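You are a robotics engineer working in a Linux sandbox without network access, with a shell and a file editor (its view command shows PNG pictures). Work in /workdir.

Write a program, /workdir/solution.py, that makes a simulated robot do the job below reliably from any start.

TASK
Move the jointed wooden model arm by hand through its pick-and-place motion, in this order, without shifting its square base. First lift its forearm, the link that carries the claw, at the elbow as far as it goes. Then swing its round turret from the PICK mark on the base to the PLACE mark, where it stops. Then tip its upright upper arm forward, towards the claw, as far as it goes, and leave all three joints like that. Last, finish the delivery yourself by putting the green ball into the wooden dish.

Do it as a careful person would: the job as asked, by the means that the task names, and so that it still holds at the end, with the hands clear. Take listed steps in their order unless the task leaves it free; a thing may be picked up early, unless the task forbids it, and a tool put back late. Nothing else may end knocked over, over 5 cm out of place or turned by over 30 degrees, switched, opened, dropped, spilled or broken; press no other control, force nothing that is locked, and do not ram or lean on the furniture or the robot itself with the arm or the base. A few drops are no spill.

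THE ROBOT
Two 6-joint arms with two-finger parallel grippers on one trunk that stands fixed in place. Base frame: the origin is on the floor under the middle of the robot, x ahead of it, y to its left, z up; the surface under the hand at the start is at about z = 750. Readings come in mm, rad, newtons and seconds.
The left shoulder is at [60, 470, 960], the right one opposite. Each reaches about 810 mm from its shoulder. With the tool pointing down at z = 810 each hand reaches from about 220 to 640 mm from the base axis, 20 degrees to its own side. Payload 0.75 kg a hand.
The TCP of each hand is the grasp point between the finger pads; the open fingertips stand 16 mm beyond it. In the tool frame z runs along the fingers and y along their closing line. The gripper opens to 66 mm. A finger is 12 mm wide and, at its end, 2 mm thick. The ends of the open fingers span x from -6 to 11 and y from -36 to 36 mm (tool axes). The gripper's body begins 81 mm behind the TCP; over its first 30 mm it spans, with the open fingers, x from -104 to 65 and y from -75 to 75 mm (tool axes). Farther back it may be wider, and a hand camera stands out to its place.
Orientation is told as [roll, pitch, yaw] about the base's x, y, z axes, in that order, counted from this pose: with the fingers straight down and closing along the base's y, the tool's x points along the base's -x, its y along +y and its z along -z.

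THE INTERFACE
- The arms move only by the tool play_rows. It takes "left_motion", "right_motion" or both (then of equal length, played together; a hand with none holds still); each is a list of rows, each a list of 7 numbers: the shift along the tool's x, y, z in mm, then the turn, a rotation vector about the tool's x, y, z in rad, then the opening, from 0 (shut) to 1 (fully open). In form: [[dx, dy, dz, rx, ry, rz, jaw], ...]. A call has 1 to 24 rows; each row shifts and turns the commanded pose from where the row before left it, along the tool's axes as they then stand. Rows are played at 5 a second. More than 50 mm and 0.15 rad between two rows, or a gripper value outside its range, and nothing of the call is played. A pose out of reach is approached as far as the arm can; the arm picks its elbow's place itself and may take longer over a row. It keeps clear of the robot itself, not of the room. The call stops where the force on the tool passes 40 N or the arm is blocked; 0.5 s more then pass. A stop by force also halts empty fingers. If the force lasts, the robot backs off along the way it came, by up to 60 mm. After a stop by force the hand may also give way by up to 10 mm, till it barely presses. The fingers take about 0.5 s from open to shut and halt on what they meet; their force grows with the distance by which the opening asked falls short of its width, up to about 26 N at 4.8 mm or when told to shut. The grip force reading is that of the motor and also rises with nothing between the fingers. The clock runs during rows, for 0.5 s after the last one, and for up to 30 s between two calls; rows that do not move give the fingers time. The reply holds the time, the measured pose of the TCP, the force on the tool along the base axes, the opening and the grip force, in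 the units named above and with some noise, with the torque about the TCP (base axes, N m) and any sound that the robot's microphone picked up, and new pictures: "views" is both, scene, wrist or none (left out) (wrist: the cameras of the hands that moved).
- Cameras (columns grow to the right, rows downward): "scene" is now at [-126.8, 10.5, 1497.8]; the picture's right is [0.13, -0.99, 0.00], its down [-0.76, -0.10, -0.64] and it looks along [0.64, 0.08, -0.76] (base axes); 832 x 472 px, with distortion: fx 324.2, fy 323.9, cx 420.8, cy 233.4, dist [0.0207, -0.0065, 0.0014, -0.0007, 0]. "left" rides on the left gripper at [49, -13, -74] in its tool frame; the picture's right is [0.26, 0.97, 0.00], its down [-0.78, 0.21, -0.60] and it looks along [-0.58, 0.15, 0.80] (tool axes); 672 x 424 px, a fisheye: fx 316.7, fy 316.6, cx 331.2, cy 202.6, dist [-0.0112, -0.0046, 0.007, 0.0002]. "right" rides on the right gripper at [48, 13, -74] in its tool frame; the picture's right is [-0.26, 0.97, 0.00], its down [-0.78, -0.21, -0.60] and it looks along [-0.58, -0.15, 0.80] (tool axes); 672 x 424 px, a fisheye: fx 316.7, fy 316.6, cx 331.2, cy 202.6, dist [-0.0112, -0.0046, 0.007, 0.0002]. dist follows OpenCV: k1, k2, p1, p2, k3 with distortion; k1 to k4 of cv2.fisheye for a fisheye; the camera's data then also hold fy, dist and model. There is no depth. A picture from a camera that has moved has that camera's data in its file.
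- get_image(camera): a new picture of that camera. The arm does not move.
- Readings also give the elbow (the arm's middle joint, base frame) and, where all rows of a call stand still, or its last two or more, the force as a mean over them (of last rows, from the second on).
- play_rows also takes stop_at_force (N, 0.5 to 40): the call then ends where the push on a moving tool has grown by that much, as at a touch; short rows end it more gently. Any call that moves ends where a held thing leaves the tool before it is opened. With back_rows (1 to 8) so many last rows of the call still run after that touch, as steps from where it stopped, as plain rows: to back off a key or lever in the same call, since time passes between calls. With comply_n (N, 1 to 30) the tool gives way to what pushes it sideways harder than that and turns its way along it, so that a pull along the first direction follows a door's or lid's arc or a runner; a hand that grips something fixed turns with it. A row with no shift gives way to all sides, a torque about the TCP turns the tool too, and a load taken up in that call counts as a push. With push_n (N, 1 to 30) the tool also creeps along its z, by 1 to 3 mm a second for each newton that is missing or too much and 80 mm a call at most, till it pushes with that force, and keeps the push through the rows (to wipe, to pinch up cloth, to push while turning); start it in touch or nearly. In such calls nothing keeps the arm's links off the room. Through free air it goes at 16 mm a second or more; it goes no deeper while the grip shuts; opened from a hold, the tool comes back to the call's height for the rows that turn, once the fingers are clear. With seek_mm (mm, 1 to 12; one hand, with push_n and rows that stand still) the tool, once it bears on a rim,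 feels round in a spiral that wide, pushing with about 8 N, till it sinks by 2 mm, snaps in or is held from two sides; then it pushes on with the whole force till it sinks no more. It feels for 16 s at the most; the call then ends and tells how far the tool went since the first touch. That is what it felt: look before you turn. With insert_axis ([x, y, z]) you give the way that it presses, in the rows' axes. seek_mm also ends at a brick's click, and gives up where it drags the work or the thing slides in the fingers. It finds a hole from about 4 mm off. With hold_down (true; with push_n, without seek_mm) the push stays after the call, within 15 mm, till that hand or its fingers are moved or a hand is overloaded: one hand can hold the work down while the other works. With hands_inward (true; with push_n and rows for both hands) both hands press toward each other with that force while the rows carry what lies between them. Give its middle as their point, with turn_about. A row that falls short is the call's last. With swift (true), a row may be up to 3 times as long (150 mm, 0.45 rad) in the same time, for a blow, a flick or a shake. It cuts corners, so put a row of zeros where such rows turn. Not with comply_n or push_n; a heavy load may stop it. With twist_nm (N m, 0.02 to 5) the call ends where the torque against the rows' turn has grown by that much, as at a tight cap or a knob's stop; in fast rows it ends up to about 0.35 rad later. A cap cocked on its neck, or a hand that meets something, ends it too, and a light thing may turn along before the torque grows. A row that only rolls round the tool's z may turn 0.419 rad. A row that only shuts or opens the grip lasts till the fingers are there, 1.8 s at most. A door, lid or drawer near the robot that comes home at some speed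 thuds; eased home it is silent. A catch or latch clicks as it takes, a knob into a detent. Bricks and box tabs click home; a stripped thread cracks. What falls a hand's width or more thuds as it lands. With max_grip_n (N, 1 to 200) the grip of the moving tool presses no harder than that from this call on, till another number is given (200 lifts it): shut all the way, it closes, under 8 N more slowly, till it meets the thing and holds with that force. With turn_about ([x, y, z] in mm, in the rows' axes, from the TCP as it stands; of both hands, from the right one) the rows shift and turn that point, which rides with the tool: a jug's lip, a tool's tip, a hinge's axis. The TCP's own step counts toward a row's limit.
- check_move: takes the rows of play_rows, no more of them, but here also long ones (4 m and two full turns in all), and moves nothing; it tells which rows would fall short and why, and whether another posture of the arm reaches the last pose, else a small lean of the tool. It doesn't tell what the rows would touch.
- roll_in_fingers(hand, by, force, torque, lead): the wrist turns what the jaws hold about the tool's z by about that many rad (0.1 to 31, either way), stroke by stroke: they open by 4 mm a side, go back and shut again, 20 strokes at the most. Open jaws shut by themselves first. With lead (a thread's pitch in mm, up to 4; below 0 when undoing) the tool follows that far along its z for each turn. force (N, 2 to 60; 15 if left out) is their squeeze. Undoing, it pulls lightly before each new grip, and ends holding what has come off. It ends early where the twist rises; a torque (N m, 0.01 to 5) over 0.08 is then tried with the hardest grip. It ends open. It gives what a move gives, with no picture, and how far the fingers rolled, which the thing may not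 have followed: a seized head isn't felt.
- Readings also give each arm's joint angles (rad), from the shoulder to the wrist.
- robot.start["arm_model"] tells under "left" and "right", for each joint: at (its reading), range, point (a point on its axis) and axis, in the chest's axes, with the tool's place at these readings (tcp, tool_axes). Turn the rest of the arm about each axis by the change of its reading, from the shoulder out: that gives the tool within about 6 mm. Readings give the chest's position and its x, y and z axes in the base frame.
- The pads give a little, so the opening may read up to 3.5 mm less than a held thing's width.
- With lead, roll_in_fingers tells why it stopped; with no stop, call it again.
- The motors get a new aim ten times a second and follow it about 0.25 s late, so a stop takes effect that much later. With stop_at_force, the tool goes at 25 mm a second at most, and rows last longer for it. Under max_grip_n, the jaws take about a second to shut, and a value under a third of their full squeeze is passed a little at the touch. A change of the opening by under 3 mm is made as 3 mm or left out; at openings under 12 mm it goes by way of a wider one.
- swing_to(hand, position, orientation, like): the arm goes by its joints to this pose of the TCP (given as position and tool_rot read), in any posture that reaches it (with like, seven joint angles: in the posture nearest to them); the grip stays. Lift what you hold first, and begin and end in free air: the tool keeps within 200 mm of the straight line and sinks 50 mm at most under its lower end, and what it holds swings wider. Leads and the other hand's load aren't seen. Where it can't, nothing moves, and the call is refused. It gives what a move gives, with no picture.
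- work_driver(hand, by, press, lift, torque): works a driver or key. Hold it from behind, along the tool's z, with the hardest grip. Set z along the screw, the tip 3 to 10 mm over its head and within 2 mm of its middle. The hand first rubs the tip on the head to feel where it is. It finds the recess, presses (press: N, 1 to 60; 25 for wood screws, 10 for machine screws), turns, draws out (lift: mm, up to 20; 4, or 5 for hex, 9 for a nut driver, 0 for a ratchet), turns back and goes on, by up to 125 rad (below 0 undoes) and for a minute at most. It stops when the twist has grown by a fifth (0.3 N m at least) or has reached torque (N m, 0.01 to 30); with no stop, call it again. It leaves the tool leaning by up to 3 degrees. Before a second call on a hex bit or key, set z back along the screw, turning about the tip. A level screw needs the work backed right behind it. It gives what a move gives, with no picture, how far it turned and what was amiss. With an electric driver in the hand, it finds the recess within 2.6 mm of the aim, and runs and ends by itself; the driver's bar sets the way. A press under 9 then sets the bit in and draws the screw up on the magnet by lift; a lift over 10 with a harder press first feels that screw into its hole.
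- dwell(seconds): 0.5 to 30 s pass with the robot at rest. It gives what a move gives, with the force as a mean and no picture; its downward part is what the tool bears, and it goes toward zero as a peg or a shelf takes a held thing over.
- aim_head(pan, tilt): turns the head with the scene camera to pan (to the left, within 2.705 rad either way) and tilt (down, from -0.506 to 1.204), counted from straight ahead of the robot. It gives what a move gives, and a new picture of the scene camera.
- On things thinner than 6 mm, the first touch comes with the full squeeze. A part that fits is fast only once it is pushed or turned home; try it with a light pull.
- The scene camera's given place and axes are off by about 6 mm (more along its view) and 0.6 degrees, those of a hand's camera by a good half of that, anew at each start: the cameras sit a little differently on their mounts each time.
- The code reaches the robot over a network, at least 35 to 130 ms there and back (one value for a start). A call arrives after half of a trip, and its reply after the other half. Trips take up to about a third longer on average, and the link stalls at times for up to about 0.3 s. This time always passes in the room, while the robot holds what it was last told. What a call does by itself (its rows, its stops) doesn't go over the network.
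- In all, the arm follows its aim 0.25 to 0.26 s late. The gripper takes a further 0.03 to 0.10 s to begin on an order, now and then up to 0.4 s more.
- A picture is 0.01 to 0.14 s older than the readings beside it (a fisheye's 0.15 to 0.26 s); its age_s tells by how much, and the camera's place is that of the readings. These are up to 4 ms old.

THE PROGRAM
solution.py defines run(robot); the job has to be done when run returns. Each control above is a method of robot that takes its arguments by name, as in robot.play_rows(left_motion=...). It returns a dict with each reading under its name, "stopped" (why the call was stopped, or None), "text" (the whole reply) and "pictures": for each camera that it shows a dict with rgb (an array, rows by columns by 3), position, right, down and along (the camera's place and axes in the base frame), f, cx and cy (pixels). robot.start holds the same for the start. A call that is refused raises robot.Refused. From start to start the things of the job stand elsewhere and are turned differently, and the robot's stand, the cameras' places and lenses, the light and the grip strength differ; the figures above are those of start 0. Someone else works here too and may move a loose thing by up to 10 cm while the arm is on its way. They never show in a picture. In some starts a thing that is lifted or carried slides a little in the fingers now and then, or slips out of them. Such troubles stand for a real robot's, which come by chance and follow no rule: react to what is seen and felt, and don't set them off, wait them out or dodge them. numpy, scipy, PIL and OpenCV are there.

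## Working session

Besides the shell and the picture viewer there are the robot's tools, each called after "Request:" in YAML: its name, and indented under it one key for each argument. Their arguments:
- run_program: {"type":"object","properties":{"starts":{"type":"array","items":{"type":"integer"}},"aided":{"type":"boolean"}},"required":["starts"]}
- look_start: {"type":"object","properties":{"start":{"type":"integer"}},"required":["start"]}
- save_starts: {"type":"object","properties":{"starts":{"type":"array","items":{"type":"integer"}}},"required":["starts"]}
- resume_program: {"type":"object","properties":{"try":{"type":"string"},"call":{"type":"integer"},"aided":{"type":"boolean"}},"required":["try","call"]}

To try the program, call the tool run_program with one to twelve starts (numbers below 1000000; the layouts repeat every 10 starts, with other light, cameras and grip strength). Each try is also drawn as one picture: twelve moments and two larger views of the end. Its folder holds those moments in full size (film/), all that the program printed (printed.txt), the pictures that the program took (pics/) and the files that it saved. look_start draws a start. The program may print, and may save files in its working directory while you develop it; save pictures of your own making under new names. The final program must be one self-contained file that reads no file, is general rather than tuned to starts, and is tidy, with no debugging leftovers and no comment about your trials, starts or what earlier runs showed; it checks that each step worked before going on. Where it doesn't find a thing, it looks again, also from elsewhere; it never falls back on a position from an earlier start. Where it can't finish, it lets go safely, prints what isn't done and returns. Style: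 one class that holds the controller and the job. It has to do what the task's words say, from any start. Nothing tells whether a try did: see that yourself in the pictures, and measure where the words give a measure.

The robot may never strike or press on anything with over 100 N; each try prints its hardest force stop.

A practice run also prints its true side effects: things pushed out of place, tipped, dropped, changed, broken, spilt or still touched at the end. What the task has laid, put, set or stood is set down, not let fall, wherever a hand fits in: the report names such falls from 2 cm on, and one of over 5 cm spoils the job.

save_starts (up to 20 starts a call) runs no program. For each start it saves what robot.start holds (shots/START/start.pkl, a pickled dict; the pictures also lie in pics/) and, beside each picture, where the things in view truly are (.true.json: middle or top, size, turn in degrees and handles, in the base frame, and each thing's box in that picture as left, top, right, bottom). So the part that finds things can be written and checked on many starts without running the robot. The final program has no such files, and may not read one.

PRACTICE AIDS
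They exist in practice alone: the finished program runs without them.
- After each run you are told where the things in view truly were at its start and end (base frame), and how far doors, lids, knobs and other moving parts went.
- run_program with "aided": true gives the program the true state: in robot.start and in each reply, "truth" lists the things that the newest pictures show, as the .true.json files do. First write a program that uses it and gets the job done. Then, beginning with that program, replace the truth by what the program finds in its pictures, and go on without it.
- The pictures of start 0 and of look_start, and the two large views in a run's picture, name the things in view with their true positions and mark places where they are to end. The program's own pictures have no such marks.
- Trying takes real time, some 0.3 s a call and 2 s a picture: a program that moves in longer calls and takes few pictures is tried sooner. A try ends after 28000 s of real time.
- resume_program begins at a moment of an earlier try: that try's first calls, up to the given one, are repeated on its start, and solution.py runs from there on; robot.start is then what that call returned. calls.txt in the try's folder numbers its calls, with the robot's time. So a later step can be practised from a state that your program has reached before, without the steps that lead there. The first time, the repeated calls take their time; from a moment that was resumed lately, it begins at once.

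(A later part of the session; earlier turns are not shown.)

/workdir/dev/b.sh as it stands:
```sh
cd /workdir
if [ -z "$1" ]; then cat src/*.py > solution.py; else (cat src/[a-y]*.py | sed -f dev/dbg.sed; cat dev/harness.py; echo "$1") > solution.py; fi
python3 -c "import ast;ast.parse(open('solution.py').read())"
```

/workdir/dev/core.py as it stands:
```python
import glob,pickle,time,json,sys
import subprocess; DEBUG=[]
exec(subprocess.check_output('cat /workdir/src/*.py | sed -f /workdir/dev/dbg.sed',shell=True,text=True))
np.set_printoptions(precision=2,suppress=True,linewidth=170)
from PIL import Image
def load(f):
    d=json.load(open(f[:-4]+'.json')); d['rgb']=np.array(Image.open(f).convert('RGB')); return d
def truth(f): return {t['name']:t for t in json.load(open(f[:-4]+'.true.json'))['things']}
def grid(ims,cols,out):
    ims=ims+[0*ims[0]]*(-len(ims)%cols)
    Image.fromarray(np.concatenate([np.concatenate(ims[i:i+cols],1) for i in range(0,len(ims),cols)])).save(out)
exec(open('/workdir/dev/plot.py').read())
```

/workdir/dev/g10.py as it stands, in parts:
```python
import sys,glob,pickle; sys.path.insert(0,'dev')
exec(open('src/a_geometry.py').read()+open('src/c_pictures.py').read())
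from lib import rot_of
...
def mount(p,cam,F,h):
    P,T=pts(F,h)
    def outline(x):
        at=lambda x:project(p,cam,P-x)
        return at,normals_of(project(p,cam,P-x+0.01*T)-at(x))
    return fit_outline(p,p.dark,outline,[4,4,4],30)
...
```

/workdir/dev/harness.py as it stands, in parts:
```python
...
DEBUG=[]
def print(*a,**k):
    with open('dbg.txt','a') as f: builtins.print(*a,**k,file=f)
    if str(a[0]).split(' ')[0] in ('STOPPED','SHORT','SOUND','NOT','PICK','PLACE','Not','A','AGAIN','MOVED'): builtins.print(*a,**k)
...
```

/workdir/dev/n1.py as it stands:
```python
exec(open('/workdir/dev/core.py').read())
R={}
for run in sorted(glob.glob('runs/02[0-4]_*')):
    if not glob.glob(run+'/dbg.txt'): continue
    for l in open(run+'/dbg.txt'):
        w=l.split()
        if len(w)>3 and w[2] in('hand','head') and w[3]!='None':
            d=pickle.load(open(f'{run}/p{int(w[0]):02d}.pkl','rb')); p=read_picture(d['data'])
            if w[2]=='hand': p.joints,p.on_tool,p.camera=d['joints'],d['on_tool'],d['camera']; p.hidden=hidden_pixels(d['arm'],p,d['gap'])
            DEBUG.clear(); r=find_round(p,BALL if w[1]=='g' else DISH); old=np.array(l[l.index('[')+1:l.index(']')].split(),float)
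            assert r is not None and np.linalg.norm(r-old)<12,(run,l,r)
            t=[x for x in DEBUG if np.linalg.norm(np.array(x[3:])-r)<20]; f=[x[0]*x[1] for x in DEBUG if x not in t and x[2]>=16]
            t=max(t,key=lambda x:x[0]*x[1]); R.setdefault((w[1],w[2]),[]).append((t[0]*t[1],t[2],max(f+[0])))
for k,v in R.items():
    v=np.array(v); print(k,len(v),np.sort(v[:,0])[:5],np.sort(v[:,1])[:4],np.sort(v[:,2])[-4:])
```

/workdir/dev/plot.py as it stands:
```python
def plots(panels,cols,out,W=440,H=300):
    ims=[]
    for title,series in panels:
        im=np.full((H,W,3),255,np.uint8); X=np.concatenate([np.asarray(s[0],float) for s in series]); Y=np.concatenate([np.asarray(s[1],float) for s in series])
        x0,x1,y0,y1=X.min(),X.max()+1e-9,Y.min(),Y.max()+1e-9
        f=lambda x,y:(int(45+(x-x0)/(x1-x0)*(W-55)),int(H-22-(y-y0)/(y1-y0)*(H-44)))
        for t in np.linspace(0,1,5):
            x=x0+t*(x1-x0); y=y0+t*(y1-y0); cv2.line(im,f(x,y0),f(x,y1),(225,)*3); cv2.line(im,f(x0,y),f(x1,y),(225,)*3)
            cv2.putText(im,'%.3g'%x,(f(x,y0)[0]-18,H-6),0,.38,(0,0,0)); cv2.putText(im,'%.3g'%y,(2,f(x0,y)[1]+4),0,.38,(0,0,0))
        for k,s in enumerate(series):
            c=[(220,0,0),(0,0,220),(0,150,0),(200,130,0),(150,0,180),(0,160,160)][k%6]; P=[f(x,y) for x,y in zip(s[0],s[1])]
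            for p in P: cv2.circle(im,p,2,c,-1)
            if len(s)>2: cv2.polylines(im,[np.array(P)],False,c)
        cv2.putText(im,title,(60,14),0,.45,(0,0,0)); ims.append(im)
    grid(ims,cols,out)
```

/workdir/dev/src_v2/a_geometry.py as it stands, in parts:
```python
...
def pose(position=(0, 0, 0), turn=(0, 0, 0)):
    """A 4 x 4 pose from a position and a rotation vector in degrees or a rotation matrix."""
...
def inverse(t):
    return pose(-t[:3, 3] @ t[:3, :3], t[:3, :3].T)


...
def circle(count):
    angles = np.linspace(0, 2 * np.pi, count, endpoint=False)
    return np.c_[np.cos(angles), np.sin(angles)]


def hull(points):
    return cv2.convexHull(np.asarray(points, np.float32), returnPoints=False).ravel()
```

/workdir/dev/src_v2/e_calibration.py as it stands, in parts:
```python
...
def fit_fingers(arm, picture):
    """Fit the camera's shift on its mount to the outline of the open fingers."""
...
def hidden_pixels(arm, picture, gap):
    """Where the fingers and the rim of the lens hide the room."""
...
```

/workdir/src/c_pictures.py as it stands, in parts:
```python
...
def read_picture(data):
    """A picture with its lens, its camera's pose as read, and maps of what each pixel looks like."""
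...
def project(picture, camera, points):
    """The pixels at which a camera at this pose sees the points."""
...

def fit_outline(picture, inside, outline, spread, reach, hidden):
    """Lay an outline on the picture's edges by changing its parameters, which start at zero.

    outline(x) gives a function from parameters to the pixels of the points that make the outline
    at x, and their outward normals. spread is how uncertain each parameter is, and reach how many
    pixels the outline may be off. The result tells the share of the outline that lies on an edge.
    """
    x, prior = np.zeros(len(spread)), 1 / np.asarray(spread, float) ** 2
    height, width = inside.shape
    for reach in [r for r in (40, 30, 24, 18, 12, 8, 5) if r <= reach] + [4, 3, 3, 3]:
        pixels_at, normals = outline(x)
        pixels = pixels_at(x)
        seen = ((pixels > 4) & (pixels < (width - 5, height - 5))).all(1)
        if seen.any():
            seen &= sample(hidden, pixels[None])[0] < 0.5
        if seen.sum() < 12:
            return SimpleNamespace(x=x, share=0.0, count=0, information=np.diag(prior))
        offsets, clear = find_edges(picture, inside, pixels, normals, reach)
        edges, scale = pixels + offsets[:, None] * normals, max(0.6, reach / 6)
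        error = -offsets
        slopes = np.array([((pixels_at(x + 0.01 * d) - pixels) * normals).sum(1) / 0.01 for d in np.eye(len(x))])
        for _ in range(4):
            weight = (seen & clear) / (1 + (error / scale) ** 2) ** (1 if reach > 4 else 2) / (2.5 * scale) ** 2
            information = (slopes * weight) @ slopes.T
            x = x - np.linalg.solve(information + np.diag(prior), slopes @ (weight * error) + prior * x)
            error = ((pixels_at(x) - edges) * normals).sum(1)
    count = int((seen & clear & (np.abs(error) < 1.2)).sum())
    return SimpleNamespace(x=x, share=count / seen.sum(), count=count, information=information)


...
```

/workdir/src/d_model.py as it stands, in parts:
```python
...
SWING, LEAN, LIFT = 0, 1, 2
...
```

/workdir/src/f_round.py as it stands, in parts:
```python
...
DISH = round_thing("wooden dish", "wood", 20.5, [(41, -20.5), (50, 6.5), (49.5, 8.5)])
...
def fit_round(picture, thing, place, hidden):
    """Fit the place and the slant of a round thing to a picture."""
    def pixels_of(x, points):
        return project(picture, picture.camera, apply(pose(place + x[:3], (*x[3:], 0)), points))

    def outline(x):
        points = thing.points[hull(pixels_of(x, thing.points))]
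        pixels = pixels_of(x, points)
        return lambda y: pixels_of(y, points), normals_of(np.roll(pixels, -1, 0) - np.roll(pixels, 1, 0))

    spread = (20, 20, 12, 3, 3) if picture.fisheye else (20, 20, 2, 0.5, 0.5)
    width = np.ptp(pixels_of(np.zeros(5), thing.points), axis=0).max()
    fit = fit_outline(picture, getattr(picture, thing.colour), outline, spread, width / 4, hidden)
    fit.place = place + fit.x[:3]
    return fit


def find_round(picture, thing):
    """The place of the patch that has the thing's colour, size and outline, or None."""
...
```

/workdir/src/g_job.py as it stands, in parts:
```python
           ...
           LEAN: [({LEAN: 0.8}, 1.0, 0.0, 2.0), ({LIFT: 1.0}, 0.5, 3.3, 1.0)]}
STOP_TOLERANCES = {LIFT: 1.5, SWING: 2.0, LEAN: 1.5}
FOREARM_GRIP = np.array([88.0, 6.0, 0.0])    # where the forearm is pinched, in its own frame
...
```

View /workdir/view/m.png

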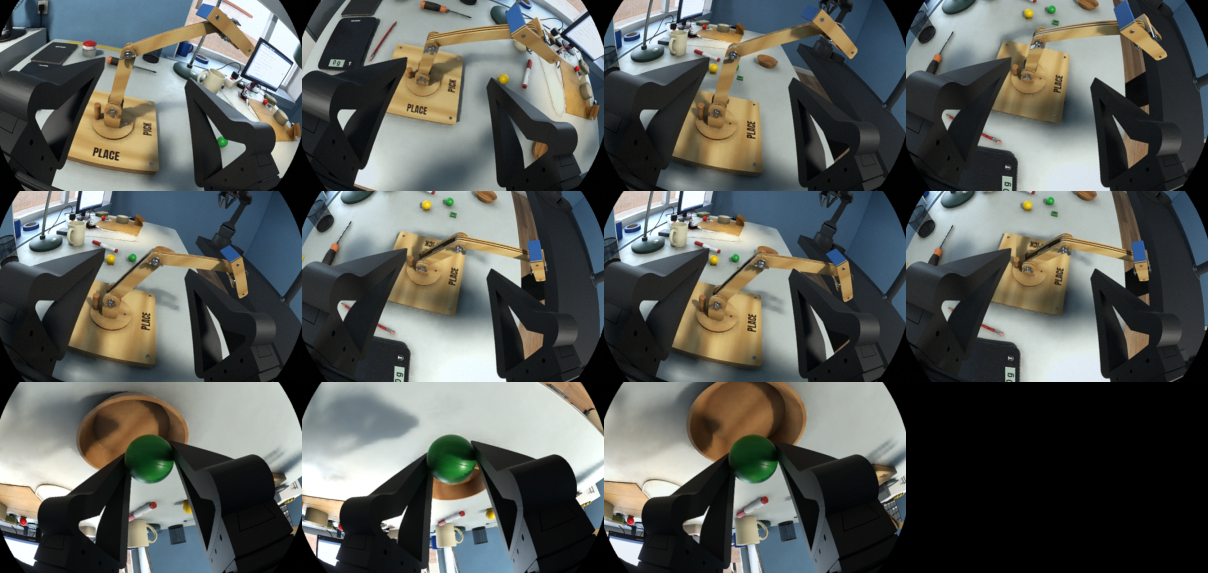

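```bash
cd /workdir; python3 - <<'E'
def sub(f,a,b):
    s=open(f).read(); assert s.count(a)==1,(f,a,s.count(a)); open(f,'w').write(s.replace(a,b))
sub('src/c_pictures.py','def fit_outline(picture, inside, outline, spread, reach, hidden):','def fit_outline(picture, inside, outline, spread, reach, hidden, tolerance=1.2):')
sub('src/c_pictures.py','(np.abs(error) < 1.2)','(np.abs(error) < tolerance)')
sub('src/f_round.py','spread, width / 4, hidden)','spread, width / 4, hidden,\n                      tolerance=max(1.2, width / 70))')
sub('src/g_job.py','SWING: 2.0, LEAN: 1.5}','SWING: 2.5, LEAN: 1.5}')
s=open('dev/n1.py').read()
s=s.replace("02[0-4]_*","02[0-46]_*").replace(" and w[3]!='None'","").replace("old=np.array(l[l.index('[')+1:l.index(']')].split(),float)","old=r if w[3]=='None' else np.array(l[l.index('[')+1:l.index(']')].split(),float)\n            if w[3]=='None': print(run,w[:3],r,np.round(DEBUG,2)[:2,:3].tolist()); continue")
open('dev/n1.py','w').write(s)
E
python3 dev/n1.py
```

```text
runs/020_start26 ['24', 'w', 'head'] [325.22 -73.62 770.29] [[0.82, 0.69, 69.0], [0.51, 0.26, 26.0]]
runs/020_start26 ['25', 'w', 'head'] [327.22 -69.88 770.27] [[0.81, 0.69, 69.0], [0.53, 0.25, 25.0]]
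runs/024_start0 ['29', 'w', 'hand'] None [[0.45, 0.31, 22.0], [0.43, 0.13, 13.0]]
runs/024_start0 ['39', 'w', 'hand'] None [[0.6, 0.12, 9.0], [0.34, 0.03, 1.0]]
runs/026_start50 ['22', 'w', 'hand'] [ 437.12 -261.32  769.55] [[0.62, 0.76, 44.0], [0.43, 0.38, 21.0]]
runs/026_start50 ['23', 'w', 'head'] None [[0.55, 0.63, 63.0], [0.48, 0.24, 24.0]]
('g', 'head') 32 [0.72 0.72 0.73 0.76 0.78] [ 94.  99. 102. 103.] [0.17 0.18 0.25 0.26]
('w', 'head') 33 [0.59 0.61 0.62 0.63 0.67] [72. 74. 74. 75.] [0.26 0.26 0.32 0.32]
('g', 'hand') 63 [0.44 0.7  0.7  0.73 0.74] [ 32.  81.  95. 102.] [0.16 0.16 0.16 0.27]
('w', 'hand') 23 [0.55 0.58 0.62 0.63 0.65] [24. 37. 37. 40.] [0.2  0.22 0.22 0.32]
```

```bash
cd /workdir; for d in runs/025_*; do [ -d $d/pics ] && echo "${d: -2}: $(ls $d/pics | grep png | tail -n +6 | sed 's/.*_\(.\).*/\1/' | tr -d '\n')"; done; sh dev/b.sh; cp solution.py dev/final_v2.py; sed -n '/^def fit_outline/,/^    x, prior/p;/^def fit_round/,/^def locate/p' solution.py
```

```text
50: slllllllllllllllsrrrrrsrrs
51: slllllllllllllsrrrrs
52: slllllllllllllsrrrrs
53: slllllllllllllsrrrrrs
54: slllllllllllllsrrrrs
55: slllllllllllllsrrrrsrrs
56: slllllllllllllsrrrrsrrs
57: slllllllllllllsrrrrrs
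58: slllllllllllllsrrrrs
def fit_outline(picture, inside, outline, spread, reach, hidden, tolerance=1.2):
    """Lay an outline on the picture's edges by changing its parameters, which start at zero.

    outline(x) gives a function from parameters to the pixels of the points that make the outline
    at x, and their outward normals. spread is how uncertain each parameter is, and reach how many
    pixels the outline may be off. The result tells the share of the outline that lies on an edge.
    """
    x, prior = np.zeros(len(spread)), 1 / np.asarray(spread, float) ** 2
def fit_round(picture, thing, place, hidden):
    """Fit the place and the slant of a round thing to a picture."""
    def pixels_of(x, points):
        return project(picture, picture.camera, apply(pose(place + x[:3], (*x[3:], 0)), points))

    def outline(x):
        points = thing.points[hull(pixels_of(x, thing.points))]
        pixels = pixels_of(x, points)
        return lambda y: pixels_of(y, points), normals_of(np.roll(pixels, -1, 0) - np.roll(pixels, 1, 0))

    spread = (20, 20, 12, 3, 3) if picture.fisheye else (20, 20, 2, 0.5, 0.5)
    width = np.ptp(pixels_of(np.zeros(5), thing.points), axis=0).max()
    fit = fit_outline(picture, getattr(picture, thing.colour), outline, spread, width / 4, hidden,
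                      tolerance=max(1.2, width / 70))
    fit.place = place + fit.x[:3]
    return fit


def find_round(picture, thing):
    """The place of the patch that has the thing's colour, size and outline, or None."""
    colour, places = plan_view(picture, getattr(picture, thing.colour), thing.z, 3.0)
    distance = np.hypot(*np.meshgrid(*[np.arange(-120, 121, 3.0)] * 2))
    score = cv2.filter2D(colour, -1, contrast_kernel(distance, thing.radius, thing.radius + 20))
    hidden = picture.hidden
    if thing is DISH:   # the ball may stand before its rim
        hidden = np.maximum(hidden, cv2.dilate(np.float32(picture.green > 0.6), np.ones((7, 7), np.uint8)))
    best, found = 0.38, None
    for place, cell in best_places(score, places, 4, 2 * thing.radius):
        fit = fit_round(picture, thing, place, hidden)
        if score[cell] * fit.share > best and fit.count >= 16 and abs(fit.place[2] - thing.z) < 25:
            best, found = score[cell] * fit.share, fit.place
    return found


def locate(things, pictures):
```

View /workdir/runs/025_start56/film.png

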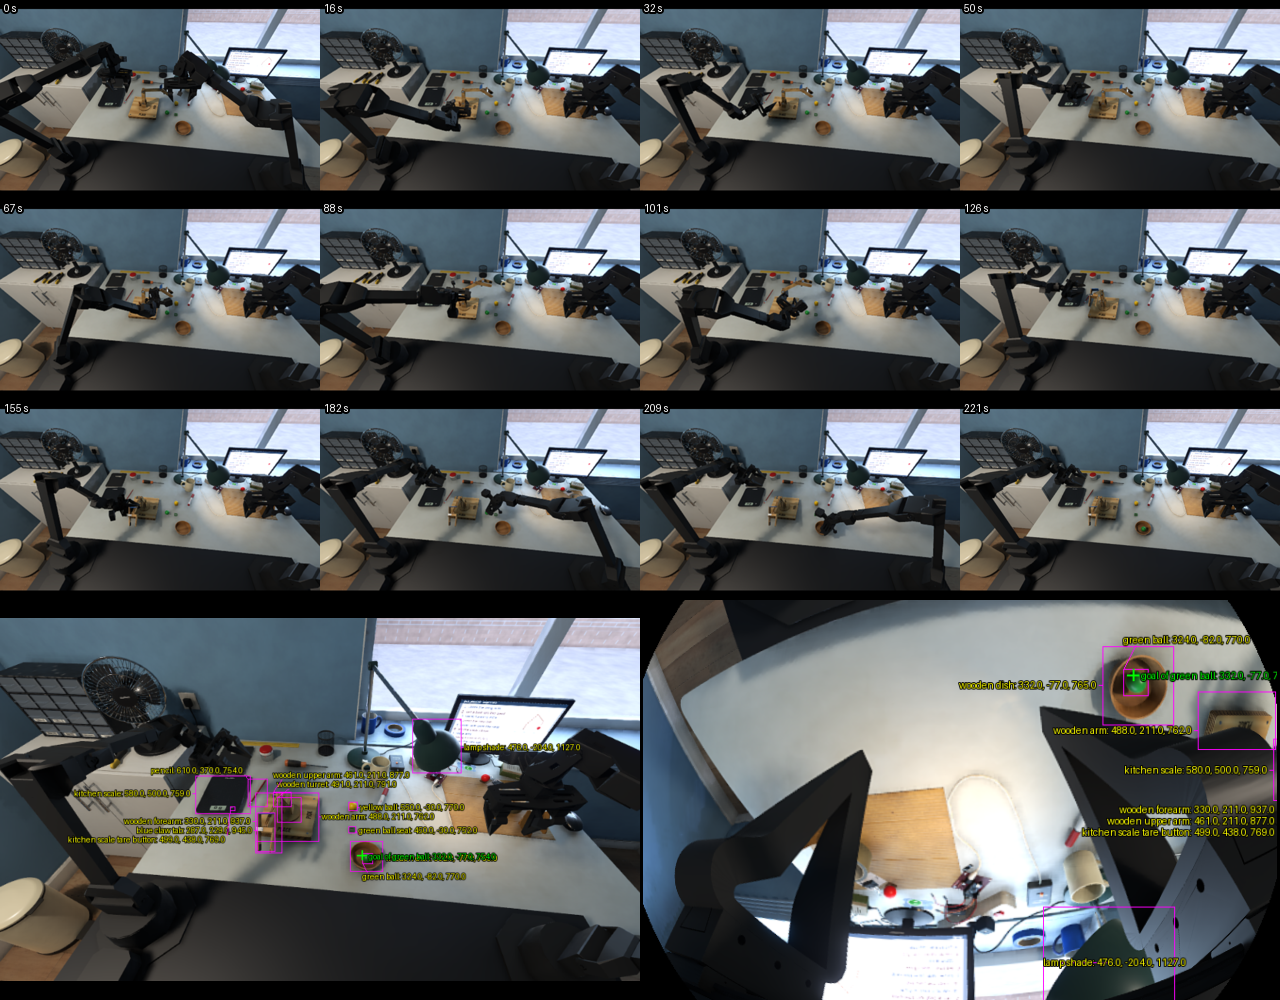

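```bash
cd /workdir; cat > dev/n2.py <<'E'
exec(open('/workdir/dev/core.py').read())
d=pickle.load(open('runs/026_start50/p22.pkl','rb')); arm=d['arm']; ims=[]
for run in sys.argv[1:]:
    fs=sorted(glob.glob(f'runs/{run}/pics/*.png')); R=[f for f in fs if 'right' in f]
    p=read_picture(load(R[1])); p.on_tool=d['on_tool']; arm.mount[:3]=fit_fingers(arm,p).x
    sc=[f for f in fs if 'scene' in f][-2]; f=fs[fs.index(sc)-1]
    p=read_picture(load(f)); p.on_tool=d['on_tool']; p.camera=p.camera@inverse(p.on_tool)@pose(arm.mount[:3])@p.on_tool; p.hidden=hidden_pixels(arm,p,30.4)
    DEBUG.clear(); r=find_round(p,DISH); print(f,r,np.round(DEBUG,2)[:2].tolist())
    im=load(f)['rgb']; px=project(p,p.camera,DISH.points+DEBUG[0][3:]); px=px[hull(px)]
    for q in px: cv2.circle(im,tuple(q.astype(int).tolist()),1,(255,0,0),-1)
    ims+=[im[:230,130:530],np.repeat((p.wood*210).astype(np.uint8)[:230,130:530,None],3,2)]
grid(ims[::2]+ims[1::2],len(ims)//2,'view/m.png')
E
python3 dev/n2.py 025_start50 025_start55 025_start56
```

```text
runs/025_start50/pics/152_right.png [ 437.35 -261.41  769.15] [[0.65, 0.74, 45.0, 437.35, -261.41, 769.15], [0.43, 0.38, 22.0, 615.54, -473.89, 781.85]]
runs/025_start55/pics/128_right.png None [[0.57, 0.59, 35.0, 372.37, -206.88, 768.58], [0.34, 0.29, 22.0, 711.55, 103.87, 766.12]]
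runs/025_start56/pics/129_right.png [331.97 -76.64 772.7 ] [[0.58, 0.89, 51.0, 331.97, -76.64, 772.7], [0.39, 0.29, 29.0, 861.94, 639.36, 778.22]]
```

View /workdir/view/m.png

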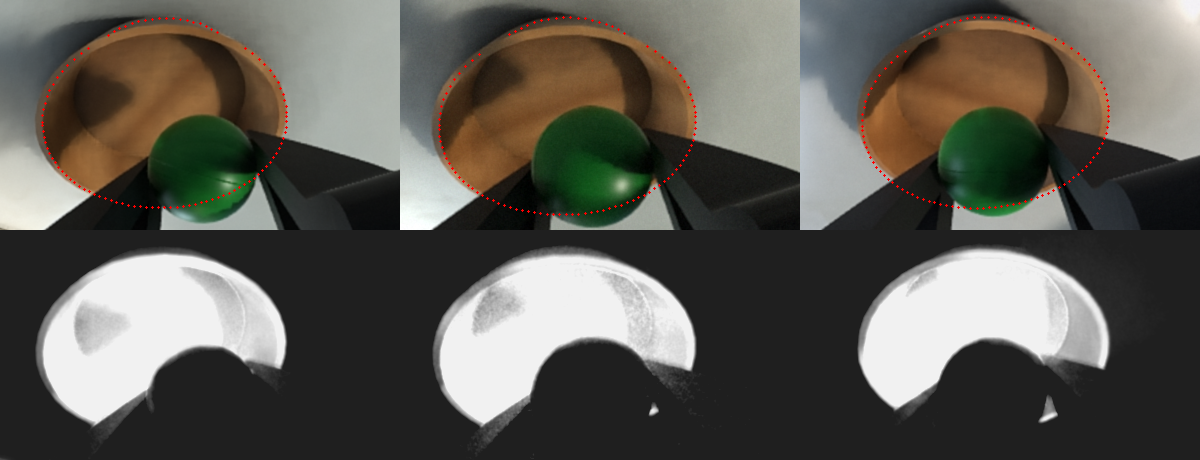

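```bash
cd /workdir && ls . src dev && wc -l src/*.py solution.py && cmp solution.py dev/final_v2.py && cat dev/b.sh
```

```text
.:
dev
pics
runs
shots
solution.py
src
start0
view

dev:
b.sh
cam.py
core.py
dbg.sed
e1.py
e10.py
e2.py
e3.py
e4.py
e5.py
e6.py
e7.py
e8.py
e9.py
final_v1.py
final_v2.py
fit.py
g1.py
g10.py
g11.py
g2.py
g3.py
g4.py
g5.py
g6.py
g7.py
g8.py
g9.py
h1.py
h2.py
h3.py
h4.py
h5.py
h6.py
h7.py
harness.py
k1.py
k2.py
k3.py
k4.py
lib.py
lib2.py
m1.py
m2.py
m3.py
m4.py
m5.py
m6.py
m7.py
m8.py
m9.py
mk.sh
mont.py
n1.py
n2.py
p.sh
plot.py
src_v1
src_v2
x1.py
x2.py

src:
a_geometry.py
b_kinematics.py
c_pictures.py
d_model.py
e_calibration.py
f_round.py
g_job.py
z_run.py
    71 src/a_geometry.py
    89 src/b_kinematics.py
    93 src/c_pictures.py
   168 src/d_model.py
    72 src/e_calibration.py
    77 src/f_round.py
   433 src/g_job.py
     4 src/z_run.py
  1007 solution.py
  2014 total
cd /workdir
if [ -z "$1" ]; then cat src/*.py > solution.py; else (cat src/[a-y]*.py | sed -f dev/dbg.sed; cat dev/harness.py; echo "$1") > solution.py; fi
python3 -c "import ast;ast.parse(open('solution.py').read())"
```

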